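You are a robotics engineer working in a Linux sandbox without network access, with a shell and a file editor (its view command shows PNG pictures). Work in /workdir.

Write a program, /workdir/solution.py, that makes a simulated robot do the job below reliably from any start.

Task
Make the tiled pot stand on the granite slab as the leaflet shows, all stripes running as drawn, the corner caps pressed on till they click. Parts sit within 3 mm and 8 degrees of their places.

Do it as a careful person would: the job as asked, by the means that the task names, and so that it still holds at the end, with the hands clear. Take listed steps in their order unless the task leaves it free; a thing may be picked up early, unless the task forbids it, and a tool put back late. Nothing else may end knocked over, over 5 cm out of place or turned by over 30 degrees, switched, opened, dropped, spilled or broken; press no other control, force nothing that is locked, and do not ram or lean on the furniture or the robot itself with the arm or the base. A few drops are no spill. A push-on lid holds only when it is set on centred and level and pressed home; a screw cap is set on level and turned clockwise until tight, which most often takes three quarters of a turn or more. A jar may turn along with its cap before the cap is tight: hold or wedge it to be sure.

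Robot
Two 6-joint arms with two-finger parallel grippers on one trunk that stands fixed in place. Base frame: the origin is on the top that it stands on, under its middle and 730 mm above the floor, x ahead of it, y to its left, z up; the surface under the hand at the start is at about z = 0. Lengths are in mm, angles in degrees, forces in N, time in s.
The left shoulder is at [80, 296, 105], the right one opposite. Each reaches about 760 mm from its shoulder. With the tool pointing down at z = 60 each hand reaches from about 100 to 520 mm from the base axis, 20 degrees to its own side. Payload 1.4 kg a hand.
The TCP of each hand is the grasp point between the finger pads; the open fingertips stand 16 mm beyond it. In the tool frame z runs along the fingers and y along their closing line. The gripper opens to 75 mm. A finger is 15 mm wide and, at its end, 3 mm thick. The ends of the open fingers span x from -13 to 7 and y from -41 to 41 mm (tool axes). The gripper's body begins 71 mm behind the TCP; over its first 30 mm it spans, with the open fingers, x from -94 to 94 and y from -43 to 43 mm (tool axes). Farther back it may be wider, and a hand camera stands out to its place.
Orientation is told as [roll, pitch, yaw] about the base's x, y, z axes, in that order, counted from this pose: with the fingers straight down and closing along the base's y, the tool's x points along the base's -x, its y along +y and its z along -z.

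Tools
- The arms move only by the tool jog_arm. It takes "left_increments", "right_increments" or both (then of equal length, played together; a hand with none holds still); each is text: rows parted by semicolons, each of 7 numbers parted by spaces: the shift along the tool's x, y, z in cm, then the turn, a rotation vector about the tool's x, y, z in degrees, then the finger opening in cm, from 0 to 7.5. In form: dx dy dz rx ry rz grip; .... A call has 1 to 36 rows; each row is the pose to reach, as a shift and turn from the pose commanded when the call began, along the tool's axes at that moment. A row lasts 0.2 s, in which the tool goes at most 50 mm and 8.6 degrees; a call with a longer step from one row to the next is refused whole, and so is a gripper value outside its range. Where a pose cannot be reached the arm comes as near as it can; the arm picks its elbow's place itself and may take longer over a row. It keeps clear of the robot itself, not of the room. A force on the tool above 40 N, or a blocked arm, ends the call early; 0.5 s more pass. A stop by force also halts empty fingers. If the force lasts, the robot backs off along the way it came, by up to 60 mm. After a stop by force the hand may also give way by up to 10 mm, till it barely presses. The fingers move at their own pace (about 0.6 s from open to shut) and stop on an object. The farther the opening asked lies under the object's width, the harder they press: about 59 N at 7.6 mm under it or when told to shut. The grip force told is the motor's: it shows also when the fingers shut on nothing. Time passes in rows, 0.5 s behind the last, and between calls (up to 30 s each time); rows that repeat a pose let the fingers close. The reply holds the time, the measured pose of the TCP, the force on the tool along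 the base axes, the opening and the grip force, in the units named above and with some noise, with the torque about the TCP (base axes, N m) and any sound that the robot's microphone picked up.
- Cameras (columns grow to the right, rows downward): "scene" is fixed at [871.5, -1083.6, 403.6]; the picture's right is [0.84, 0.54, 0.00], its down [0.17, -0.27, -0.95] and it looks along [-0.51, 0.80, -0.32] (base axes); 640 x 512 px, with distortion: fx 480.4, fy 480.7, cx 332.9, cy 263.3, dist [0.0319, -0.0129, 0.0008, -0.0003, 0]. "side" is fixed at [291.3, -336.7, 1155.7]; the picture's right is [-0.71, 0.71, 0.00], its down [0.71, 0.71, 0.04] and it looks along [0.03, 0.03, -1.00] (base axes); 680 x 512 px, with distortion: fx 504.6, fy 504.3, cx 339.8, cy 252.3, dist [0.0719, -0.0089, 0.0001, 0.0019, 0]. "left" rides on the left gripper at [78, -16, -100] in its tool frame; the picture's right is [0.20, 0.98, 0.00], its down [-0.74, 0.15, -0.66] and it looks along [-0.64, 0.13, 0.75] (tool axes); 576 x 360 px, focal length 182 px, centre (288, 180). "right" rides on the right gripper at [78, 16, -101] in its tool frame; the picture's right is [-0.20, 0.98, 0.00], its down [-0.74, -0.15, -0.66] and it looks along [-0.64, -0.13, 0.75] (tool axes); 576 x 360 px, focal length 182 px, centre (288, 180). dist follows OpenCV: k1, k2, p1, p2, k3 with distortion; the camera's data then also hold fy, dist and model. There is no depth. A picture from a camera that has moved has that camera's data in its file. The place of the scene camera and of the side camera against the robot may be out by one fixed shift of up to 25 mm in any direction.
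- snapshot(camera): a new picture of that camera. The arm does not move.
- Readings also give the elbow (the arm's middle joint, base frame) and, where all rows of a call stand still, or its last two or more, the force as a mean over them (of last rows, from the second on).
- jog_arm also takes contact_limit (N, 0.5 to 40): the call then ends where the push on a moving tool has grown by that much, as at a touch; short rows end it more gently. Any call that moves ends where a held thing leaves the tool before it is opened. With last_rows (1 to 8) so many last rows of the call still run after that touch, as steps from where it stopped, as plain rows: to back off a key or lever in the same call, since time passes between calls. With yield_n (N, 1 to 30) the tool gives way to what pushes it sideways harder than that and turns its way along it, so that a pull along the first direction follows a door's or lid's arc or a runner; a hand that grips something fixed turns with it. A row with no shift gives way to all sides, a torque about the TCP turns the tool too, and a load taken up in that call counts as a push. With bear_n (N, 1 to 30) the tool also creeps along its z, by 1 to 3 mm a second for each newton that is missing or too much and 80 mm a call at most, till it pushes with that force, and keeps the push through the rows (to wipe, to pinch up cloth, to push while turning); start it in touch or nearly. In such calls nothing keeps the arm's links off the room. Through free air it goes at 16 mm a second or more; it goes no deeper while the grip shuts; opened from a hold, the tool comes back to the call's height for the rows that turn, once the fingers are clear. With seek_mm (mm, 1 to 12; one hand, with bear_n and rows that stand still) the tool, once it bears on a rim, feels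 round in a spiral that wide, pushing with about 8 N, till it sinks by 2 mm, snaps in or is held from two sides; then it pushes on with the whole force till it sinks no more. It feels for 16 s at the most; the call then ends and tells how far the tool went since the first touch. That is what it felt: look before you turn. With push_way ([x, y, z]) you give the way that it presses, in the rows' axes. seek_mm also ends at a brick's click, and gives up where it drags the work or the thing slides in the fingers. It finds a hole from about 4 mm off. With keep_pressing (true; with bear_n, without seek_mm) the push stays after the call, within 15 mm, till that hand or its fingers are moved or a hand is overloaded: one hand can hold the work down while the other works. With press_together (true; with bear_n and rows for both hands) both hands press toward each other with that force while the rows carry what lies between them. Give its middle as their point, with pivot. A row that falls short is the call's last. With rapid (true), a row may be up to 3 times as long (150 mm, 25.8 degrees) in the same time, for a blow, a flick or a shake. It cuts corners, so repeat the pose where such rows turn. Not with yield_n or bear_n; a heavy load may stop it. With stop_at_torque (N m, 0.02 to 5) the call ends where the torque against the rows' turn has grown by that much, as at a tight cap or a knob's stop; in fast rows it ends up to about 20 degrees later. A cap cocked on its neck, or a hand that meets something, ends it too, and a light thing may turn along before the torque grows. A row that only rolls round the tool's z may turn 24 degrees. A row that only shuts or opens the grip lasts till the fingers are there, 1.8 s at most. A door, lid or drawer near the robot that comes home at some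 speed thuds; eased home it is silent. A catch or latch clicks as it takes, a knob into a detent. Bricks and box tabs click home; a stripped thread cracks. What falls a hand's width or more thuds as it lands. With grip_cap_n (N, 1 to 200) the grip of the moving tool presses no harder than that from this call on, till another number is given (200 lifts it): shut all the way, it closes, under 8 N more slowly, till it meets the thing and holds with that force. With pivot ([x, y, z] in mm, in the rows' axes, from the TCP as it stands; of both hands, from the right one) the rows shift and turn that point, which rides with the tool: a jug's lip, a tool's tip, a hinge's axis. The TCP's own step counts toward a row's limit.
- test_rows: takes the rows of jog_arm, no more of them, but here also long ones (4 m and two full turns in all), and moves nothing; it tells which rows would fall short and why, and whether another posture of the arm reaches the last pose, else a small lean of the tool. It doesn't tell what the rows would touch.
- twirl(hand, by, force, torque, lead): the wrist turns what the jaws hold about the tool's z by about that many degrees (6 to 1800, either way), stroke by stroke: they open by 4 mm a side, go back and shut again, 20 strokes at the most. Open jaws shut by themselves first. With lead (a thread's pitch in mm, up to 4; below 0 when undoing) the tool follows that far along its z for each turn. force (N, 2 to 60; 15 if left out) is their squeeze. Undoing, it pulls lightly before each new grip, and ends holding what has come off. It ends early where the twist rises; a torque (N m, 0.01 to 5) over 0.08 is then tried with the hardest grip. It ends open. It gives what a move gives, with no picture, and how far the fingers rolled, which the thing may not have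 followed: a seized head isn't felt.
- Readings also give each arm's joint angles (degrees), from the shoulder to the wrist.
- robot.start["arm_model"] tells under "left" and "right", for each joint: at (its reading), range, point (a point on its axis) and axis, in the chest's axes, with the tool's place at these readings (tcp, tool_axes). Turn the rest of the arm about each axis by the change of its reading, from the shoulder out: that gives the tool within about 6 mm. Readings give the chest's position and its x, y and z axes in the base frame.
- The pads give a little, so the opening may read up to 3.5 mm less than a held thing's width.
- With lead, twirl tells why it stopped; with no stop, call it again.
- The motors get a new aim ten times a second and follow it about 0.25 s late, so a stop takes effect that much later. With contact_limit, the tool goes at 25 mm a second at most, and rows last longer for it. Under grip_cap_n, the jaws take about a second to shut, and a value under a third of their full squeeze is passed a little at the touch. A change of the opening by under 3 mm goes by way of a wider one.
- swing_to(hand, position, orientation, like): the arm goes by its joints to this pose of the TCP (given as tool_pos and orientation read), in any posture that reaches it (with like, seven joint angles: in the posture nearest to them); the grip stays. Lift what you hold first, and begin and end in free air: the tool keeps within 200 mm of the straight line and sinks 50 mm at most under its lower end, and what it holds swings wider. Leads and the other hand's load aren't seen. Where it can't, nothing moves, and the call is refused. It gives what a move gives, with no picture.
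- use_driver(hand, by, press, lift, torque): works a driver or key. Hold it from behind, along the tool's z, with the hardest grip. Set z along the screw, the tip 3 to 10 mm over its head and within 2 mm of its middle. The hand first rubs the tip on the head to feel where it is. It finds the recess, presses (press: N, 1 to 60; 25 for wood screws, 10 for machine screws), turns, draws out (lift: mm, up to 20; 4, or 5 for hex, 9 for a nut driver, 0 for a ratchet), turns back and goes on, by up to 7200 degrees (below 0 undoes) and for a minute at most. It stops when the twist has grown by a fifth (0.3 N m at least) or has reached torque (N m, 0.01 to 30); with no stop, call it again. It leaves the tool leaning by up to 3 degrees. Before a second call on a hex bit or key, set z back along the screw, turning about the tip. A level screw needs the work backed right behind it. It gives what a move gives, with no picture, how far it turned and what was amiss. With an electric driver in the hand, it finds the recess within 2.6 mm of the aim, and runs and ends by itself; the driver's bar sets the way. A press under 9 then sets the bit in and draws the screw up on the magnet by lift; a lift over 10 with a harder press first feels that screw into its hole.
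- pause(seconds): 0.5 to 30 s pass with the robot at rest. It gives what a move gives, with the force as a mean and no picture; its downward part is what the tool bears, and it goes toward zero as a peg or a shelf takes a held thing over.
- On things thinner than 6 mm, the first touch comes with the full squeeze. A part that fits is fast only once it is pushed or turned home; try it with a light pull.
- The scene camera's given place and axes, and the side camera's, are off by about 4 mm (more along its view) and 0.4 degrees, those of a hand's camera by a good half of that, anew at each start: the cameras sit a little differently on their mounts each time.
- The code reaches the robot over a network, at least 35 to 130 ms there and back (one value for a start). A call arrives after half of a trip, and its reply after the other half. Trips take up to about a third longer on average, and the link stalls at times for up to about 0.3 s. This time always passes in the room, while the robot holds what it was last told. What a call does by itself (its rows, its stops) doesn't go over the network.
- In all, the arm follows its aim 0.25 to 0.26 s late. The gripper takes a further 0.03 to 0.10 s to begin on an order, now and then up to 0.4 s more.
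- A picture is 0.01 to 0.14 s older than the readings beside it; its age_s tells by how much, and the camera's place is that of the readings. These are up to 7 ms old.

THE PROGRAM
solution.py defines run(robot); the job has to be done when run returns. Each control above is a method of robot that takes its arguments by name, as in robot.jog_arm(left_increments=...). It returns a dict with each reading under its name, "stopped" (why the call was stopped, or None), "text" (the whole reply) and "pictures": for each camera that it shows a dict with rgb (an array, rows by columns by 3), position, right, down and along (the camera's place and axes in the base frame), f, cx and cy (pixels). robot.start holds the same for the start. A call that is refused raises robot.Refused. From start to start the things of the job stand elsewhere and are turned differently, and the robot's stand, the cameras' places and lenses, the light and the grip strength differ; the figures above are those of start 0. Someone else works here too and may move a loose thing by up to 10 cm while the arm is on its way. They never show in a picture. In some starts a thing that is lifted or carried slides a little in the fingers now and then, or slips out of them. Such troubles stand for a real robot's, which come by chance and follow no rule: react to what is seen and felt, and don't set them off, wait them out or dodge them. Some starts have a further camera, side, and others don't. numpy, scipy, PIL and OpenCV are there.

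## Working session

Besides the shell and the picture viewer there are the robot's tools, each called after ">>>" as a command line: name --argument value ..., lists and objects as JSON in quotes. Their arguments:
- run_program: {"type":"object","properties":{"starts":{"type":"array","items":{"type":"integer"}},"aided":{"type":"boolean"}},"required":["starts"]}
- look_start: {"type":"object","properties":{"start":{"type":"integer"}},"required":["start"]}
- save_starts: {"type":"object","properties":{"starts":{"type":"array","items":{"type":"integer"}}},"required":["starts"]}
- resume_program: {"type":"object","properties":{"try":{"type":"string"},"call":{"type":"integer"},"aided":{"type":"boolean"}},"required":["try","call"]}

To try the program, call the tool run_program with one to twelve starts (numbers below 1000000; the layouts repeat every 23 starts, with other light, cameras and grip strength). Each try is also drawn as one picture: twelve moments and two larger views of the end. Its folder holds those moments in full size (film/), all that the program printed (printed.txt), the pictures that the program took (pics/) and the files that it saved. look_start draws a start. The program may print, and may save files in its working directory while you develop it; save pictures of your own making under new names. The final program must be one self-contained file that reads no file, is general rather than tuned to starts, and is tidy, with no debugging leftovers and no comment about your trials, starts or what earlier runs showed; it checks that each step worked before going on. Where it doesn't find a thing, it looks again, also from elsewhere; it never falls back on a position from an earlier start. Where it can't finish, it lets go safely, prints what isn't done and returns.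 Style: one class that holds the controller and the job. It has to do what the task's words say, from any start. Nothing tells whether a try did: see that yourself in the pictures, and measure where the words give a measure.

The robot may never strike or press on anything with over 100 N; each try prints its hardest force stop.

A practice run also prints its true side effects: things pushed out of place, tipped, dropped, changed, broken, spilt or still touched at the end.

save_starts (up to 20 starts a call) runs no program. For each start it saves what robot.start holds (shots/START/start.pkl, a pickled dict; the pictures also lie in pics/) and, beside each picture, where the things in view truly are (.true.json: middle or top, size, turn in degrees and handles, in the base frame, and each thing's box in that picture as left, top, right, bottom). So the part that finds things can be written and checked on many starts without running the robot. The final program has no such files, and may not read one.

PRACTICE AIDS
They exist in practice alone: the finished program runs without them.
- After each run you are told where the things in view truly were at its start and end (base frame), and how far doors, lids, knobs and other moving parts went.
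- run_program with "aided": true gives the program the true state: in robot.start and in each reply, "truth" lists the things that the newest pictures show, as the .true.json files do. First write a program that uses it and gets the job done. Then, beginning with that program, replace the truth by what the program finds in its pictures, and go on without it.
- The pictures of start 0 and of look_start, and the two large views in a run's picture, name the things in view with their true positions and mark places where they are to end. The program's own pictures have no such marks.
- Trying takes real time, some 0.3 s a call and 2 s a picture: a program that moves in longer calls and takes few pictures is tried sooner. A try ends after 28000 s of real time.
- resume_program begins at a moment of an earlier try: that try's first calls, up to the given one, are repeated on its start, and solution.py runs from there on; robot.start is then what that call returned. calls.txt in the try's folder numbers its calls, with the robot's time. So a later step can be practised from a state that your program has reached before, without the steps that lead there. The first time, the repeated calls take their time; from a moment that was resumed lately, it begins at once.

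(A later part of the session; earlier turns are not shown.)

```bash
cd /workdir/dev; ls; wc -l src/*.py harness.py; cat build.sh; cat src/a_head.py
```

```text
__pycache__
a.png
b.png
ba.pkl
build.sh
c.png
cal.pkl
close.pkl
det.pkl
f1.py
fits0.pkl
fits1.pkl
h.py
harness.py
kin.py
leaf.pkl
mont.py
off.py
slabv.pkl
src
sub.py
t1.py
t10.py
t11.py
t12.py
t13.py
t14.py
t15.py
t16.py
t17.py
t18.py
t19.py
t2.py
t20.py
t21.py
t22.py
t23.py
t24.py
t25.py
t26.py
t27.py
t28.py
t29.py
t3.py
t30.py
t31.py
t32.py
t33.py
t34.py
t4.py
t5.py
t6.py
t7.py
t8.py
t9.py
tm.py
v.sh
v0.py
x_blind.py
x_survey.py
  470 src/a_head.py
  354 src/b_vision.py
  204 src/d_motion.py
  274 src/e_look.py
  140 src/f_plan.py
  358 src/g_work.py
   41 harness.py
 1841 total
#!/bin/bash
# build.sh [final] [extra dev file]
cd /workdir/dev
if [ "$1" = final ]; then cat src/*.py | grep -v '#dbg' > ../solution.py
else (cat src/*.py; echo; cat harness.py; [ -n "$1" ] && cat "$1") > ../solution.py; fi
python3 -m py_compile ../solution.py && wc -l ../solution.py
"""Assembles the tiled pot stand: corner caps, edge strips, centre tile, grey tiles, cream tiles.

Lengths are in mm, angles in degrees.  Poses are 4 x 4 matrices; a part's frame lies in the
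middle of its underside, with x along its stripes or its length.
"""
import itertools
from contextlib import suppress
from functools import lru_cache
from types import SimpleNamespace as Record

import cv2
import numpy as np
from scipy.spatial.transform import Rotation

cv2.setNumThreads(1)

# ---------------------------------------------------------------------------- the kit
SLAB_HALF, SLAB_BOTTOM, SLAB_TOP, PIN_TOP = 102.0, 3.0, 16.0, 24.0
PITCH, RIDGE, BEVEL = 52.0, 5.6, 0.6
RIB = ((1.4, 0), (1.4, 2.9), (0, RIDGE))        # half of a rib's section, as (side, height)
BORDER, DOWEL, HOLE_RADIUS = 89.5, 50.0, 3.4
THICKNESS = 11.0
STEPS = ("cap", "strip", "centre", "grey", "cream")
NAMES = {"cap": "corner cap", "strip": "edge strip", "centre": "centre tile",
         "grey": "grey tile", "cream": "cream tile"}
TILES = ("centre", "grey", "cream")
HALF = {"cap": (9.0, 9.0), "strip": (78.0, 9.0), "centre": (24.0, 24.0),
        "grey": (24.0, 24.0), "cream": (24.0, 24.0)}
# One quarter of the pattern as (x, y, direction); the rest follows by quarter turns.
QUARTER = {"cap": (BORDER, BORDER, 0), "strip": (0, BORDER, 0), "centre": (0, 0, 0),
           "grey": (0, PITCH, 0), "cream": (PITCH, PITCH, 0)}
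# The tiles' bands from the middle outward, as (outer limit, brightness).
BANDS = {"centre": ((6.6, .45), (9.8, 1), (15.15, .45), (19.45, 1), (24, .45)),
         "grey": ((2.7, .35), (7.65, .5), (14.6, 1), (18.65, .5), (21.1, .8), (24, .5)),
         "cream": ((3.85, .55), (8.9, 1), (11, .8), (14.55, 1), (20.15, .65), (24, 1))}
TABLE_SHADE = 0.3
# Each kind's range of warmth and of brightness against the table.
COLOURS = {"cap": (0.15, 1, 0.6, 9), "strip": (0.05, 0.5, 0.5, 1.6), "centre": (0, 0.5, 1.2, 9),
           "grey": (-0.12, 0.12, 1.2, 9), "cream": (-0.05, 0.25, 1.4, 9)}
LEAFLET_HALF, LEAFLET_LENGTH, LEAFLET_LEAN, WALL_GAP = 210.0, 297.0, 60.0, 145.0

# ---------------------------------------------------------------------------- the robot
SIDES = {"left": 1, "right": -1}
JOINT_MIN = np.array([-148, -88, 16, -88, 2, -118.0])
JOINT_MAX = np.array([173, 118, 175, 88, 178, 118.0])
FRICTION = np.array([0.25, 0.65, 0.6, 0.55, 0.55, 0.38])     # lag of a sliding joint
# An arm's model: joint offsets, sag, shift and turn of its foot, shift and turn of its camera.
MODEL = np.array([0.0] * 6 + [0, 0.3, 0.6, 0.45, -0.43, 0] + [0, 0, 0, 0, -0.6, 0] + [0] * 6)
MODEL_SPREAD = np.array([1.5, 1.5, 2, 3, 3, 2, 0.01, 0.15, 0.6, 0.3, 0.2, 0.01,
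                         12, 8, 5, 0.5, 0.6, 0.3, 0.7, 0.7, 0.7, 0.3, 0.3, 0.3])
FOLDED = np.array([35, -10, 105, 84, 90, 0.0])
OPEN = 75.0
CARRY_HEIGHT = 48.0
TILTS = (0, 12, -12, 22, -24, 31, 39, 46)       # of the fingers about their closing line
DEPTH = {"cap": 7.0, "strip": 6.5, "centre": 5.8, "grey": 5.8, "cream": 5.3}     # of the grip
TIP, TIP_BACK, TIP_FRONT = 16.0, -6.0, 4.5     # the corners with which a finger first touches
FOCUS, MIDDLE, PICTURE = 181.8, np.array([287.5, 179.5]), (360, 576)
# A finger's sections from tip to root as (z, x of its back, x of its front, thickness).
FINGER = ((14, -6.5, 5.7, 2.8), (-13, -27.3, 5.7, 7.7), (-47, -49, 5.7, 22), (-66, -63, 10, 24))
# Balls (x, y, z, radius) that cover upper arm, forearm, wrist and gripper in their frames.
BALLS = tuple(np.array(balls, float) for balls in (
    [(0, 0, z, 48) for z in (0, 66, 132, 198, 264)],
    [(-30, 0, 25, 45)] + [(-60, 0, z, 40) for z in (65, 110, 155, 200)],
    [(0, 0, 0, 44), (0, 0, 74, 42)],
    [(-44, 0, -125, 38), (35, 0, -118, 22), (80, 0, -106, 24)]
    + [(x, y, -84, 26) for x in (-12, -70) for y in (-34, 0, 34)]))
# Balls that cover the mast and the arms' feet.
TRUNK = np.array([(0, 0, z, 55) for z in range(0, 600, 50)]
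                 + [(60, y, z, 50) for y in (300, -300) for z in (10, 55)], float)

# Colour channels in which an edge is brighter on a known side.
LIGHT, BRASS, ANY = np.full(3, 1 / 3), np.array([0.55, 0, -0.85]), np.zeros(3)


# ---------------------------------------------------------------------------- geometry
def shift(x=0.0, y=0.0, z=0.0):
    pose = np.eye(4)
    pose[:3, 3] = x, y, z
    return pose


def spin(axis, angle):
    """Turn (or array of turns) about coordinate axis 0, 1 or 2."""
    angle = np.radians(angle)
    pose = np.zeros(np.shape(angle) + (4, 4))
    i, j = (axis + 1) % 3, (axis + 2) % 3
    pose[..., axis, axis] = pose[..., 3, 3] = 1
    pose[..., i, i] = pose[..., j, j] = np.cos(angle)
    pose[..., j, i] = np.sin(angle)
    pose[..., i, j] = -pose[..., j, i]
    return pose


def flat(x, y, yaw, z=0.0):
    return shift(x, y, z) @ spin(2, yaw)


def heading(pose):
    return np.degrees(np.arctan2(pose[..., 1, 0], pose[..., 0, 0]))


def lean(pose):
    return np.degrees(np.arccos(np.clip(pose[2, 2], -1, 1)))


def levelled(pose, z):
    return flat(pose[0, 3], pose[1, 3], heading(pose), z)


def from_vector(vector):
    """Pose from a shift and a rotation vector."""
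    pose = shift(*vector[:3])
    pose[:3, :3] = cv2.Rodrigues(np.radians(np.array(vector[3:6], float)))[0]
    return pose


def to_vector(pose):
    turn = Rotation.from_matrix(pose[..., :3, :3]).as_rotvec(degrees=True)
    return np.concatenate([pose[..., :3, 3], turn], axis=-1)


def inverse(pose):
    return np.linalg.inv(pose)


def carry(pose, points):
    """Points of a frame (or of an array of frames) in its parent's coordinates."""
    return points @ np.swapaxes(pose[..., :3, :3], -1, -2) + pose[..., None, :3, 3]


def length(vectors):
    return np.sqrt(np.sum(np.square(vectors), axis=-1))


def wrap(angle, period=360.0):
    return (angle + period / 2) % period - period / 2


def box_distance(points, pose, half):
    """Signed distance of points from a box that stands on the xy plane of its frame."""
    out = np.abs(carry(inverse(pose), points) - (0, 0, half[2])) - half
    return length(np.maximum(out, 0)) + np.minimum(out.max(axis=-1), 0)


def segment_distance(points, start, end):
    along = end - start
    part = np.clip(np.sum((points - start) * along, -1) / np.sum(along * along, -1), 0, 1)
    return length(points - start - part[..., None] * along)


def leaflet_distance(points, leaflet):
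    """Signed distance from the leaning leaflet and the wall behind it.

    The leaflet's frame lies in the middle of its foot, with x toward the wall.
    """
    x, y, z = np.moveaxis(carry(inverse(leaflet), points), -1, 0)
    slope = np.radians(LEAFLET_LEAN)
    front = z * np.cos(slope) - x * np.sin(slope)
    beside = np.maximum(np.abs(y) - LEAFLET_HALF, z - LEAFLET_LENGTH * np.sin(slope))
    return np.minimum(np.maximum(front, beside), WALL_GAP - x)


def half_size(kind):
    return np.array([*HALF[kind], THICKNESS / 2])


def outline(kind):
    """Points round the underside of a part."""
    x, y = HALF[kind]
    return np.array([(a, b, 0) for a in np.linspace(-x, x, 2 + int(x // 16)) for b in (-y, 0, y)])


def overlap(first, second):
    """Whether two parts claim the same piece of table."""
    return any(box_distance(carry(a.pose, 0.8 * outline(a.kind) + (0, 0, THICKNESS / 2)), b.pose,
                            half_size(b.kind)).min() < 0
               for a, b in ((first, second), (second, first)))


def width(kind):
    return 2 * HALF[kind][1]


# ---------------------------------------------------------------------------- kinematics
def links(side, q):
    """Frames of upper arm, forearm, wrist and tool for joint angles q, from the shoulder."""
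    q = np.moveaxis(np.asarray(q, float), -1, 0)
    upper = spin(2, -side * q[0]) @ shift(x=20) @ spin(1, q[1])
    fore = upper @ shift(z=264) @ spin(1, q[2])
    wrist = fore @ shift(x=-60, z=245) @ spin(1, q[3])
    tool = (wrist @ shift(z=74) @ spin(0, side * (90 - q[4])) @ spin(2, -side * q[5])
            @ shift(x=44, z=166.3))
    return upper, fore, wrist, tool


def to_polar(q):
    """Joint angles with the three pitch joints told as wrist radius, height and pitch."""
    upper, fore = np.radians(q[..., 1]), np.radians(q[..., 1] + q[..., 2])
    polar = np.array(q, float)
    polar[..., 1] = 264 * np.sin(upper) + 245 * np.sin(fore) - 60 * np.cos(fore)
    polar[..., 2] = 264 * np.cos(upper) + 245 * np.cos(fore) + 60 * np.sin(fore)
    polar[..., 3] = q[..., 1:4].sum(axis=-1)
    return polar


def from_polar(polar):
    """The inverse of to_polar; not a number where the wrist is out of reach."""
    radius, height, fore = polar[..., 1], polar[..., 2], np.hypot(60, 245)
    cosine = (radius ** 2 + height ** 2 - 264 ** 2 - fore ** 2) / (2 * 264 * fore)
    bend = np.arccos(np.where(np.abs(cosine) <= 1, cosine, np.nan))
    q = np.array(polar, float)
    q[..., 1] = np.degrees(np.arctan2(radius, height)
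                           - np.arctan2(fore * np.sin(bend), 264 + fore * np.cos(bend)))
    q[..., 2] = np.degrees(bend + np.arctan2(60, 245))
    q[..., 3] = polar[..., 3] - q[..., 1] - q[..., 2]
    return q


def solve_joints(side, tool):
    """Joint angles for a tool pose that is told from the shoulder."""
    hub = (tool @ shift(x=-44, z=-166.3))[..., :3, 3]
    azimuth = np.degrees(np.arctan2(hub[..., 1], hub[..., 0]))
    axes = spin(2, -azimuth) @ tool
    pitch = np.arctan2(axes[..., 0, 2], axes[..., 2, 2]) % (2 * np.pi)
    return from_polar(np.stack([
        -side * azimuth, length(hub[..., :2]) - 20 - 74 * np.sin(pitch),
        hub[..., 2] - 74 * np.cos(pitch), np.degrees(pitch),
        90 + side * np.degrees(np.arcsin(np.clip(axes[..., 1, 2], -1, 1))),
        -side * np.degrees(np.arctan2(axes[..., 1, 0], axes[..., 1, 1]))], axis=-1))


def joint_room(q):
    """Degrees to the nearest joint limit; negative where out of range or reach."""
    return np.nan_to_num(np.minimum(q - JOINT_MIN, JOINT_MAX - q).min(axis=-1), nan=-99)


def joint_errors(q, model):
    """What the joints truly stand beyond their readings: offsets and sag under weight."""
    pitch = np.radians(np.cumsum(q[..., 1:4], axis=-1))
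    wrist = np.sin(pitch[..., 2])
    fore = np.sin(pitch[..., 1] - 0.24) + 0.3 * wrist
    sag = np.stack([0 * wrist, 1.3 * np.sin(pitch[..., 0]) + fore, fore, wrist,
                    np.cos(np.radians(q[..., 4])) * np.cos(pitch[..., 2]), 0 * wrist], axis=-1)
    return model[:6] + model[6:12] * sag


def camera_mount(side):
    axes = np.array([[0.2029 * side, -0.7385, -0.6429], [0.9792, 0.1531 * side, 0.1332 * side],
                     [0.0, -0.6566, 0.7543]])
    mount = shift(78.14, -16.25 * side, -100.66)
    mount[:3, :3] = Rotation.from_matrix(axes).as_matrix()
    return mount


def shoulder(side):
    return shift(60, 300 * side, 105)


def reached(arm, q):
    """Where the links of an arm truly are when its joints read q."""
    return [arm.base @ frame for frame in links(arm.side, q + joint_errors(q, arm.model))]


def tool_pose(arm, q):
    return reached(arm, q)[3]


def joints_for(arm, pose):
    """The readings at which the tool truly has this pose."""
    true = solve_joints(arm.side, inverse(arm.base) @ pose)
    return true - joint_errors(true - joint_errors(true, arm.model), arm.model)


def set_model(arm, model):
    arm.model = model
    arm.base = shoulder(arm.side) @ from_vector(model[12:18])
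    arm.mount = shift(z=TIP) @ from_vector(model[18:24]) @ shift(z=-TIP) @ arm.finger_mount


def lookout_postures():
    """An even spread of postures from which a hand camera overlooks the table."""
    low, high = (-125, 190, 170, 130, 65, -112), (100, 480, 330, 190, 115, 112)
    postures = from_polar(np.random.default_rng(0).uniform(low, high, (5500, 6)))
    tips = shoulder(1) @ links(1, postures)[3] @ shift(z=TIP)
    return postures[(joint_room(postures) > 3) & (tips[:, 2, 3] > 85)]


def finger_corners(opening):
    """Corners in the tool frame, by finger, section and corner."""
    return np.array([[[(x, sign * (opening / 2 + y), z) for x in (back, front) for y in (0, thick)]
                      for z, back, front, thick in FINGER] for sign in (1, -1)])


def arm_balls(arm, q):
    """Centres and radii of the balls that cover an arm but for its fingers."""
    balls = [part.copy() for part in BALLS]
    balls[3][1:3, 1] = -arm.side * np.array([8, 16])
    centres = [carry(frame, part[:, :3]) for frame, part in zip(reached(arm, q), balls)]
    return np.concatenate(centres, axis=-2), np.concatenate(balls)[:, 3]


def paced(side, path, step, turn):
    """Picks rows from a dense joint path so that the tool starts and stops softly."""
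    tools = links(side, path)[3]
    moves = to_vector(inverse(tools[:-1]) @ tools[1:])
    effort = np.maximum(length(moves[:, :3]) / step, length(moves[:, 3:]) / turn) + 1e-9
    effort = np.r_[0, np.cumsum(effort)]
    speed = np.ones(int(effort[-1] + 3))
    speed[[1, -2]], speed[[0, -1]] = 0.7, 0.3
    marks = np.cumsum(speed) / speed.sum() * effort[-1]
    return np.stack([np.interp(marks, effort, joint) for joint in path.T], axis=1)


def between(corners, count=16):
    """A dense path of straight legs through the given corners."""
    legs = [np.linspace(a, b, count, endpoint=False) for a, b in zip(corners, corners[1:])]
    return np.concatenate(legs + [[corners[-1]]])


def finger_skin(opening):
    """Points that lie densely on the fingers' long edges, in the tool frame."""
    corners = finger_corners(opening)
    edges = [np.linspace(corners[:, k], corners[:, k + 1], 5) for k in range(len(FINGER) - 1)]
    return np.reshape(edges, (-1, 3))


def symmetries(kind):
    """The turns that leave a part looking the same."""
    return spin(2, np.arange(0.0, 360, {"cap": 20, "centre": 90}.get(kind, 180)))


@lru_cache(None)
def grasps(kind):
    """The ways to hold a part: the tool's poses in its frame, and what each one costs."""
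    poses, costs = [], []
    yaws = range(0, 360, {"cap": 20, "strip": 180}.get(kind, 90))
    for yaw, tilt, along in itertools.product(yaws, TILTS, (0, 28, -28, 62, -62)):
        if along and kind != "strip":
            continue
        tool = spin(2, yaw) @ spin(1, 180 - tilt)
        anchor = np.clip((TIP_BACK + TIP_FRONT) / 2 + tilt / 7.5, TIP_BACK, TIP_FRONT)
        tips = carry(tool, np.array([(x, 0, TIP) for x in (anchor, TIP_BACK, TIP_FRONT)]))
        height = THICKNESS - DEPTH[kind] - 0.045 * abs(tilt) - tips[:, 2].min()
        poses.append(shift(along - tips[0, 0], -tips[0, 1], height) @ tool)
        costs.append((tilt / 22) ** 2 + (along / 30) ** 2)
    return np.array(poses), np.array(costs)


@lru_cache(None)
def pokes():
    """The ways to set the shut fingertips on the middle of a part, and what each one costs."""
    ways = list(itertools.product(range(0, 360, 15), (0, 20, -20, 35, -35, 46, -46, 53, -53, 59, -59)))
    poses = [shift(z=THICKNESS + FINGER[0][3] * abs(np.sin(np.radians(tilt))))
             @ spin(2, yaw) @ spin(0, tilt) @ spin(1, 180) @ shift(z=-TIP) for yaw, tilt in ways]
    return np.array(poses), np.array([(tilt / 15) ** 2 for _, tilt in ways])


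# ---------------------------------------------------------------------------- pictures
def project(points):
    """Pixels of points in camera coordinates; points behind it land far outside."""
    depth = points[..., 2:]
    return np.where(depth > 5, points[..., :2] / np.maximum(depth, 5) * FOCUS + MIDDLE, -1e3)


def sample(image, pixels):
    pixels = np.clip(pixels, -1e3, 2e3).astype(np.float32)
    grid = pixels.reshape(len(pixels), -1, 2)
    values = cv2.remap(np.asarray(image, np.float32), grid, None, cv2.INTER_LINEAR)
    return values.reshape(pixels.shape[:-1] + image.shape[2:])


def fill_hull(mask, pixels, value):
    hull = cv2.convexHull(np.clip(pixels, -3e3, 3e3).astype(np.float32))
    cv2.fillConvexPoly(mask, np.round(hull).astype(np.int32), value)


def straight_edge(start, end, dark_side, channel=LIGHT, spacing=3.0):
    """Samples of an edge, one per row: point, tangent, way to its dark side, channel."""
    start, end = np.array(start, float), np.array(end, float)
    count = max(2, int(length(end - start) / spacing) + 1)
    rest = np.r_[(end - start) / length(end - start), dark_side, channel]
    return np.c_[np.linspace(start, end, count), np.tile(rest, (count, 1))]


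def round_edge(centre, radius, angles, outward, channel):
    way = np.c_[np.cos(angles), np.sin(angles), 0 * angles]
    return np.c_[centre + radius * way, np.cross((0, 0, 1), way), outward * way,
                 np.tile(channel, (len(angles), 1))]


def moved_edges(pose, edges):
    turn = pose[:3, :3].T
    return np.c_[carry(pose, edges[:, :3]), edges[:, 3:6] @ turn, edges[:, 6:9] @ turn,
                 edges[:, 9:]]


def hidden(eye, points, pose, half):
    """Which points a box hides from the eye."""
    local = inverse(pose @ shift(z=THICKNESS / 2))
    start = carry(local, eye[None])
    ray = carry(local, points) - start
    ray[np.abs(ray) < 1e-9] = 1e-9
    near, far = (-half - start) / ray, (half - start) / ray
    enter, leave = np.minimum(near, far).max(axis=1), np.maximum(near, far).min(axis=1)
    return (enter < leave) & (enter < 1) & (leave > 0)


def find_edges(view, pose, edges, reach):
    """Looks across each edge sample for the true edge, up to reach pixels away.

    Returns the samples that can be seen, the pixels found, their normals and whether found.
    """
    points = carry(pose, edges[:, :3])
    pixels = project(points)
    seen = sample(view.clear, pixels) > 0.99
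    if not seen.any():
        return edges[seen], pixels[seen], pixels[seen], seen[seen]
    edges, points, pixels = edges[seen], points[seen], pixels[seen]
    tangent = project(points + 0.1 * edges[:, 3:6] @ pose[:3, :3].T) - pixels
    tangent /= length(tangent)[:, None] + 1e-12
    normal = tangent[:, ::-1] * (-1, 1)
    dark = project(points + 0.1 * edges[:, 6:9] @ pose[:3, :3].T) - pixels
    normal *= np.where(np.sum(dark * normal, 1) < 0, -1, 1)[:, None]
    offsets = np.arange(-reach - 1, reach + 1.01, 0.5)
    track = pixels[:, None] + normal[:, None] * offsets[:, None]
    tracks = track[:, None] + np.array([-0.8, 0, 0.8])[:, None, None] * tangent[:, None, None]
    profile = sample(view.image, tracks).mean(axis=1)
    step = profile[:, :-3] - profile[:, 3:]
    offsets = offsets[:-3] + 0.75
    grey = step.mean(axis=2)
    unsigned = np.sqrt(grey ** 2 + 2 * np.sum((step - grey[..., None]) ** 2, axis=2))
    strength = np.where(edges[:, 9:12].any(axis=1)[:, None],
                        np.einsum("nkc,nc->nk", step, edges[:, 9:12]), unsigned)
    peak = (strength[:, 1:-1] >= strength[:, :-2]) & (strength[:, 1:-1] > strength[:, 2:])
    rating = peak * strength[:, 1:-1] / (1 + (offsets[1:-1] / reach) ** 2)
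    best, rows = rating.argmax(axis=1) + 1, np.arange(len(edges))
    before, top, after = (strength[rows, best + k] for k in (-1, 0, 1))
    fine = np.clip(0.5 * (after - before) / np.maximum(2 * top - before - after, 1e-6), -1, 1)
    found = (rating.max(axis=1) > 0) & (top > 4)
    return edges, pixels + normal * (offsets[best] + 0.5 * fine)[:, None], normal, found


def fit_pose(view, prior, samples, spread, reaches=(5, 3, 2, 1.5), start=None):
    """Refines a thing's pose in the camera's frame so that its edges meet the picture's.

    spread is how far the pose may change, along and about the thing's own axes.  Blur moves
    all edges alike toward their dark side; that swell is found along with the pose.
    """
    stiffness = np.diag(1 / np.square(np.r_[spread, 0.1]))
    pose, swell = prior if start is None else start, 0.0
    for reach in reaches:
        edges, pixels, normal, found = find_edges(view, pose, samples, reach)
        if found.sum() < 6:
            return Record(pose=prior, count=0, share=0.0)
        points, pixels, normal = edges[found, :3], pixels[found], normal[found]
        for scale in (reach / 2, reach / 3, reach / 4):
            seen = carry(pose, points)
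            miss = np.sum((project(seen) - pixels) * normal, axis=1) + swell
            slope = np.c_[normal, -np.sum(normal * seen[:, :2], 1) / seen[:, 2]]
            slope = slope * FOCUS / seen[:, 2:] @ pose[:3, :3]
            jacobian = np.c_[slope, np.radians(np.cross(points, slope)), np.ones(len(miss))]
            weighted = jacobian.T / (1 + (miss / scale) ** 2) / 0.5 ** 2
            information = weighted @ jacobian + stiffness
            pull = weighted @ miss + stiffness @ np.r_[to_vector(inverse(prior) @ pose), swell]
            change = -np.linalg.solve(information, pull)
            pose, swell = pose @ from_vector(change), swell + change[6]
    found[found] = np.abs(miss) < 0.8
    view.swell = swell  #dbg
    return Record(pose=pose, count=found.sum(), share=found.mean(), edges=edges, met=found,
                  information=information[:6, :6])
```

```bash
cd /workdir/dev; cat src/g_work.py; cat harness.py
```

```text
    # ------------------------------------------------------------------------ measuring
    def sight_part(self, view, part, slack):
        """Measures a known part anew in a close view; forgets it if it is not there."""
        yaw = 0.01 if part.kind == "cap" else slack
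        if part.pose[2, 3] < 5:
            found = fit_part(view, part.kind, levelled(part.pose, 0), (slack, slack, 2, 0.4, 0.4, yaw),
                             (slack + 2, 4, 2.5, 1.5))
        else:
            found = fit_part(view, part.kind, part.pose, (slack, slack, 3, 3, 3, yaw),
                             (slack + 2, 4, 2.5, 1.5))
        debug("part", part.kind, to_vector(inverse(part.pose) @ found.pose), "z", float(found.pose[2, 3]), float(found.share), float(found.likeness))  #dbg
        if found.share > 0.45 and found.likeness > (0.5 if found.share > 0.8 else 0.7):
            part.pose, part.sharpness = found.pose, found.sharpness
            return True
        self.drop(part)
        self.doubt(part.pose)
        self.note_parts(view, 300, part.kind if part.pose[2, 3] > 5 else None)
        return False

    def sight_held(self, view):
        """How the part lies in the tool's frame; it may have slid or swung between the pads."""
        held = view.arm.held
        firm, free = (fit_part(view, held.kind, view.tool @ held.pose, spread, reaches,
                               pivot=inverse(held.pose) @ shift(z=TIP - 3))
                      for spread, reaches in (((2.5, 1, 1, 0.4, 1, 0.8), (5, 3, 2, 1.5)),
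                                              ((6, 1, 3, 0.6, 7, 0.8), (10, 7, 4, 2.5, 1.5))))
        debug("held", to_vector(inverse(view.tool) @ firm.pose @ inverse(held.pose)), float(firm.share), to_vector(inverse(view.tool) @ free.pose @ inverse(held.pose)), float(free.share), float(firm.likeness))  #dbg
        if free.share > firm.share + 0.12:
            held.pose = inverse(view.tool) @ free.pose
            return held.pose
        return inverse(view.tool) @ firm.pose

    def sight_slab(self, view, guess, slack):
        """The slab's pose as this view has it, wherever it may have been moved; or None."""
        fit = fit_slab(view, guess, self.placed, (slack, slack, 1 + slack / 3, 0.4, 0.4, slack / 3),
                       (slack + 1, 3, 2, 1.5))
        debug("slab", to_vector(inverse(guess) @ view.camera @ fit.pose), fit.count, float(fit.share), getattr(fit, "groups", 0))  #dbg
        if not fit.sound:
            other = find_slab(view, self.placed, heading(guess) + np.arange(-36, 37, 6), 60)
            debug("slab sought", other and (to_vector(inverse(guess) @ view.camera @ other.pose), other.count, other.share, other.groups))  #dbg
            if other is not None and other.count >= fit.count:
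                fit = other
            elif fit.share < 0.7 or fit.count < 50:
                return None
        self.slab = levelled(view.camera @ fit.pose, 0)
        return view.camera @ fit.pose

    def overlook_slab(self, arm, tries=5):
        """Yields views from above the slab, each from elsewhere, with the slab's pose in them."""
        points = carry(self.slab, np.array([(x, y, SLAB_TOP) for x in (-100, 0, 100)
                                            for y in (-100, 0, 100)]))
        sharp = sharpness(arm, self.lookouts, points)
        worth = (sharp > 0).mean(axis=1) ** 2 * np.minimum(sharp, 0.8).mean(axis=1)
        for _ in range(tries):
            view = self.visit(arm, worth)
            if view is None:
                return
            worth *= np.minimum(length((self.lookouts - view.q) / (40, 35, 40, 25, 20, 70)) / 1.5, 1)
            slab = self.sight_slab(view, self.slab, 6)
            if slab is not None:
                yield view, slab

    # ------------------------------------------------------------------------ fetching
    def approach(self, arm, part, hold, lift):
        """Brings the tool above its hold on a part and looks; tells whether the part is there."""
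        hover = [joints_for(arm, shift(z=z) @ part.pose @ hold) for z in (lift + 10, lift)]
        if not self.travel(arm, next((q for q in hover if joint_room(q) > 1), hover[-1])):
            self.failed_picks.append((arm, part.pose @ hold))
            return False
        return self.sight_part(self.look(arm), part, 6)

    def pick(self, arm, part, grasp):
        """Takes a loose part up, once the fingers are seen to stand right beside it."""
        self.take_over(arm)
        size, q = width(part.kind), joints_for(arm, part.pose @ grasp)
        self.rise(arm, CARRY_HEIGHT - 6, 8)
        arm.grip = next((size + extra for extra in (20, 13)
                         if self.elbow_room(arm, q, size + extra, part) > 5), size + 7)
        if not self.approach(arm, part, grasp, 34):
            return
        for leeway in (1, 1.3, 2, 0):
            if not leeway or not self.descend(arm, part.pose @ grasp, 16):
                self.failed_picks.append((arm, part.pose @ grasp))
                return
            view = self.look(arm)
            if not self.sight_part(view, part, 2):
                return
            miss = inverse(part.pose) @ view.tool @ shift(z=TIP) - grasp @ shift(z=TIP)
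            debug("pick miss", miss[:3, 3], arm.force)  #dbg
            if length(miss[:2, 3]) < 3 * leeway and abs(miss[2, 3]) < 1.1 * leeway:
                break
        self.set_grip(arm, size - 8)
        debug("closed", arm.opening)  #dbg
        if not -3.5 < arm.opening - size < 1.5:
            self.failed_picks.append((arm, part.pose @ grasp))
            self.set_grip(arm, size + 10)
            return
        self.drop(part)
        off = to_vector(inverse(tool_pose(arm, arm.q)) @ part.pose @ grasp)
        arm.held = Record(kind=part.kind, tries=0,    # the pads centre and square the part
                          pose=from_vector(off * (1, 0, 1, 0, 1, 0)) @ inverse(grasp))
        self.rise(arm)

    def press(self, arm, part, poke, push, move=(0, 0, 0)):
        """Sets the shut fingertips on a part, bears down and slides them by move."""
        self.take_over(arm)
        self.rise(arm, CARRY_HEIGHT - 6, 8)
        arm.grip = 0.0
        before = part.pose
        if not self.approach(arm, part, poke, 18) or length((part.pose - before)[:2, 3]) > 15:
            return False
        tool = levelled(part.pose, part.pose[2, 3]) @ poke
        if self.descend(arm, tool, 14, push) and np.any(move):
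            self.play(arm, self.line(arm, shift(z=-push) @ tool, move, 3 + length(move) / 25))
        debug("pressed", arm.force, (inverse(tool) @ tool_pose(arm, arm.q))[:3, 3], (tool_pose(arm, arm.q) - tool)[:3, 3], move)  #dbg
        part.pose = shift(*(tool_pose(arm, arm.q) - tool)[:2, 3] * (length(move) > 30)) @ part.pose
        self.rise(arm)
        return True

    def prod(self, part, push, move=(0, 0, 0)):
        """Presses a part on the slab with whichever arm is best placed."""
        costs = [self.poke_costs(arm, part, move) + 3 * (arm is not self.active) for arm in self.arms]
        which, index = np.unravel_index(np.argmin(costs), np.shape(costs))
        return np.isfinite(np.min(costs)) and self.press(self.arms[which], part, pokes()[0][index],
                                                         push, move)

    def fetch(self, kind):
        """One step toward having a part of this kind in a hand."""
        choice = self.choose_pick(kind)
        if choice is not None:
            return self.pick(*choice)
        choice = self.choose_drag(kind)
        if choice is None:
            return self.search(kind)
        arm, part, poke, move = choice
        debug("drag", kind, arm.name, part.pose[:2, 3], move, float(180 - lean(poke)))  #dbg
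        if self.press(arm, part, poke, 14, move):
            self.sight_part(self.look(arm), part, 6)

    # ------------------------------------------------------------------------ placing
    def release(self, arm, pose):
        """Lets go of a part that stands at this pose, with no wider opening than there is room."""
        kind, arm.held = arm.held.kind, None
        tips = carry(tool_pose(arm, arm.q), finger_skin(width(kind) + 8))
        tight = any(box_distance(tips, part.pose, half_size(part.kind)).min() < 1
                    for part in self.on_slab())
        self.set_grip(arm, width(kind) + (1.5 if tight else 8), ease=True)
        debug("opened", arm.opening)  #dbg
        self.rise(arm)
        self.parts.append(Record(kind=kind, pose=pose, sharpness=0.6))

    def insert(self, arm, slot, place):
        """Lowers the held part into its place and lets go only once it has gone in."""
        barrier = RIDGE if slot.kind in TILES else PIN_TOP - SLAB_TOP
        slab, slot.failures = self.slab, slot.failures + 1
        hover = shift(z=CARRY_HEIGHT - SLAB_TOP) @ slab @ place @ inverse(arm.held.pose)
        if not self.travel(arm, joints_for(arm, hover)):
            return
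        for attempt in range(8):
            if arm.held is None:
                return
            view = self.look(arm)
            pose = self.sight_held(view)
            slab = self.sight_slab(view, slab, 2 if attempt else 6)
            if slab is None:
                next(self.overlook_slab(arm), None)
                return
            miss = to_vector(inverse(slab @ place) @ view.tool @ pose)
            debug("MISS", slot.kind, attempt, miss, arm.force)  #dbg
            if length(miss[:2]) > 20:
                return
            if attempt > 1 and miss[2] < barrier - 2.5 and length(miss[:2]) < 2.5:
                return self.release(arm, self.slab @ place)
            tool = slab @ place @ inverse(pose)
            if attempt == 0:
                self.descend(arm, shift(z=barrier + 4) @ tool, 9)
            elif attempt in (3, 6) and miss[2] < barrier + 2:
                down = -inverse(tool)[:3, 2]
                self.play(arm, np.array([arm.q] * 3), bear_n=6, seek_mm=3, push_way=down.tolist())
            else:
                self.descend(arm, tool, barrier + 10, push=4)

    def set_down(self, arm):
        """Puts the held part where it can be taken up with a better grasp."""
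        kind = arm.held.kind
        spot, _ = self.free_spot(arm, kind, inverse(arm.held.pose))
        if spot is None:
            raise LookupError(f"there is no room to set a {NAMES[kind]} down")
        debug("spot", spot[:2, 3])  #dbg
        tool = spot @ inverse(arm.held.pose)
        hover = joints_for(arm, shift(z=34) @ tool)
        if not self.travel(arm, hover) or arm.held is None:
            self.seen[length(self.ground - spot[:3, 3]) < 45] = 0
            return
        view = self.look(arm)
        self.note_parts(view, 250)
        if self.table_room(kind, spot[None])[0] > 5:
            self.descend(arm, spot @ inverse(self.sight_held(view)), 16, push=5)
            if arm.held is not None:
                self.release(arm, levelled(tool_pose(arm, arm.q) @ arm.held.pose, 0))

    def deliver(self, arm):
        """Takes the held part to the slab, or to the table if this grasp is no good there."""
        costs, places = self.slot_costs(arm, arm.held.kind, inverse(arm.held.pose)[None])
        if np.isfinite(costs[0]) and arm.held.tries < 3:
            arm.held.tries += 1
            self.insert(arm, *places[0])
        else:
            self.set_down(arm)

    # ------------------------------------------------------------------------ checking
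    def judge(self, view, slab, kind, place):
        """The part that a view shows near a place, and whether it is seated there."""
        others = [part for part in self.on_slab()
                  if length((part.pose - slab @ place)[:2, 3]) > 10]
        found = fit_part(view, kind, slab @ place, (2, 2, 2.5, 3, 3, 0.01 if kind == "cap" else 2),
                         (6, 4, 2.5, 1.5), others)
        found.off = to_vector(inverse(slab @ place) @ found.pose)
        found.seen = found.share > 0.5 and found.likeness > 0.6
        found.seated = (found.seen and length(found.off[:2]) < 2.2
                        and found.off[2] < (3.5 if kind == "cap" else 2.2)
                        and length(found.off[3:]) < (8 if kind == "cap" else 2.8))
        debug("JUDGE", kind, found.off, float(found.share), float(found.likeness), found.seated)  #dbg
        return found

    def at_slot(self, kind):
        """A (loose part, free slot, place) where such a part lies nearly right, or None."""
        for part, slot in itertools.product(self.loose(kind), self.slots):
            for place in slot.pose @ symmetries(kind) if slot.kind == kind else ():
                off = to_vector(inverse(self.slab @ place) @ part.pose)
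                if length(off[:2]) < 7 and abs(off[5]) < 11 and getattr(part, "nudges", 0) < 4:
                    return part, slot, place
        return None

    def seat(self, part, slot, place):
        """Checks a part that lies at its place, and rubs a tile home that rides on a rib."""
        arm = self.active
        if length((tool_pose(arm, arm.q) - part.pose)[:2, 3]) < 60:
            view = self.look(arm)
            slab = self.sight_slab(view, self.slab, 3)
        else:
            slab = None
        if slab is None:
            view, slab = next(self.overlook_slab(self.take_over(self.nearest_arm())), (None, None))
        part.nudges = getattr(part, "nudges", 0) + 1
        if slab is None:
            return
        found = self.judge(view, slab, part.kind, place)
        if found.seated:
            self.drop(part)
            self.slots = [other for other in self.slots if other is not slot]
            self.placed.append(Record(kind=part.kind, slot=slot, place=place,
                                      pose=levelled(inverse(slab) @ found.pose, SLAB_TOP)))
        elif not found.seen:
            self.drop(part)
            self.lost = part.pose
        elif part.kind in TILES:
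            part.pose = found.pose
            way = found.pose[:2, 2] * 20 + (slab @ place - found.pose)[:2, 3]
            self.prod(part, 6, np.r_[(9 + 2 * part.nudges) * way / length(way), 0])
        else:
            part.pose, part.nudges = found.pose, 4

    def nearest_arm(self):
        return min(self.arms, key=lambda arm: length((arm.base - self.slab)[:2, 3]))

    def click_caps(self):
        """Presses the placed caps, the latest first, till as many clicks are heard as there are caps."""
        caps = [part for part in self.on_slab() if part.kind == "cap"]
        for push, cap in itertools.product((16, 30), caps[::-1]):
            if self.clicks < len(caps):
                cap.sharpness = 1.0
                self.prod(cap, push)

    def recover(self, kind):
        """Looks for a part that has left the fingers."""
        place, self.lost = self.lost, None
        known = len(self.loose(kind))
        self.doubt(place)
        self.rise(self.active, 70)
        self.set_grip(self.active, OPEN)
        self.note_parts(self.look(self.active), 300, kind)
        if len(self.loose(kind)) <= known:
            self.search(kind)

    def inspect(self):
        """Looks the work over from several sides and reopens the places that are not right."""
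        suspects = list(self.placed)
        for view, slab in self.overlook_slab(self.take_over(self.nearest_arm()), 4):
            suspects = [part for part in suspects
                        if not self.judge(view, slab, part.kind, part.place).seated]
            if not suspects:
                return
        for part in suspects:
            debug("SUSPECT", part.kind, part.place[:2, 3])  #dbg
            self.placed = [other for other in self.placed if other is not part]
            self.slots.append(part.slot)
            self.parts.append(Record(kind=part.kind, pose=self.slab @ part.place, sharpness=0.6))

    # ------------------------------------------------------------------------ the whole job
    def step(self, kind):
        """Does the next thing toward filling a place of this kind."""
        keep(self, _DBG.n)  #dbg
        nearly = self.at_slot(kind)
        if self.active.held is not None:
            self.deliver(self.active)
        elif self.lost is not None:
            self.recover(kind)
        elif nearly is not None:
            caps = sum(part.kind == "cap" for part in self.placed)
            self.seat(*nearly)
            if sum(part.kind == "cap" for part in self.placed) > caps:
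                self.click_caps()
        else:
            self.fetch(kind)

    def assemble(self):
        """Fills the places in the leaflet's order; stops at a step that cannot be finished."""
        for kind in STEPS:
            patience = 0
            while any(slot.kind == kind for slot in self.slots):
                left = len(self.slots)
                self.step(kind)
                patience = 0 if len(self.slots) < left else patience + 1
                if patience > 24:
                    raise LookupError(f"a {NAMES[kind]} could not be found or put in its place")
            self.click_caps()

    def work(self):
        try:
            if self.slab is None:
                self.survey()
            for _ in range(3):
                self.assemble()
                self.inspect()
                if not self.slots:
                    break
        except LookupError as error:
            print("Stopped:", error)
            debug(_tb.format_exc())  #dbg
        self.withdraw()

    def withdraw(self):
        """Puts down what is held, takes the hands away and tells what is not done."""
        for arm in self.arms:
            for _ in range(3):
                if arm.held is not None:
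                    with suppress(LookupError):
                        self.set_down(arm)
            if self.slab is not None:
                self.park(arm)
        for kind in STEPS:
            missing = sum(slot.kind == kind for slot in self.slots)
            if missing:
                print(f"Not done: {missing} x {NAMES[kind]} not in place")
        if self.clicks < sum(part.kind == "cap" for part in self.placed):
            print("Not done: a corner cap was not heard to click")

# ======================= dev harness
import pickle as _pk, time as _time, traceback as _tb, os as _os
np.set_printoptions(precision=2, suppress=True, linewidth=200)
_DBG = Record(n=0, file=None, log=[], clock=0)
def debug(*a):
    line = f"[{_DBG.n}] " + " ".join(f"{x:.2f}" if isinstance(x, float) else str(x) for x in a)
    if _DBG.file: _DBG.file.write(line + "\n"); _DBG.file.flush()
    else: print(line)
class Logged:
    def __init__(s, robot):
        s.r = robot; s.Refused = robot.Refused; s.start = robot.start; s.f = open('log.pk', 'wb')
        _DBG.file = open('debug.txt', 'w'); s.put('start', {}, robot.start)
    def put(s, n, k, r):
        if isinstance(r, dict):
            r = dict(r); r['pictures'] = {c: {a: (cv2.imencode('.png', b)[1] if a == 'rgb' else b) for a, b in p.items()} for c, p in r.get('pictures', {}).items()}
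        _pk.dump((n, k, r), s.f); s.f.flush()
    def __getattr__(s, n):
        def f(**k):
            _DBG.n += 1
            try: r = getattr(s.r, n)(**k)
            except s.Refused as e:
                s.put(n, k, str(e)); debug('refused', n, str(e)[:200]); raise
            s.put(n, k, r); return r
        return f
def keep(job, name):
    if _DBG.file: _pk.dump({k: v for k, v in job.__dict__.items() if k != 'robot'}, open(f'state_{name}.pk', 'wb'))
def upgrade(j):
    for k, v in dict(clicks=0, lost=None, interest=np.ones(2211)).items(): j.__dict__.setdefault(k, v)
    for a in j.arms: a.__dict__.setdefault('unsure', True); a.__dict__.setdefault('shunned', np.inf)
    j.lookouts = lookout_postures()
def restore(job, path):
    r = job.robot; job.__dict__.update(_pk.load(open(path, 'rb'))); job.robot = r; job.__dict__.pop('views', None); upgrade(job)
    if 'clock' in r.start: job.read(r.start)
    for a in job.arms: a.unsure = True
def main(job): job.work()
def run(robot):
    job = PotStandBuilder(Logged(robot)); t = _time.process_time()
    try: main(job)
    except Exception: print(_tb.format_exc()[-700:]); debug(_tb.format_exc())
    keep(job, 'end'); debug('cpu', _time.process_time() - t)
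```

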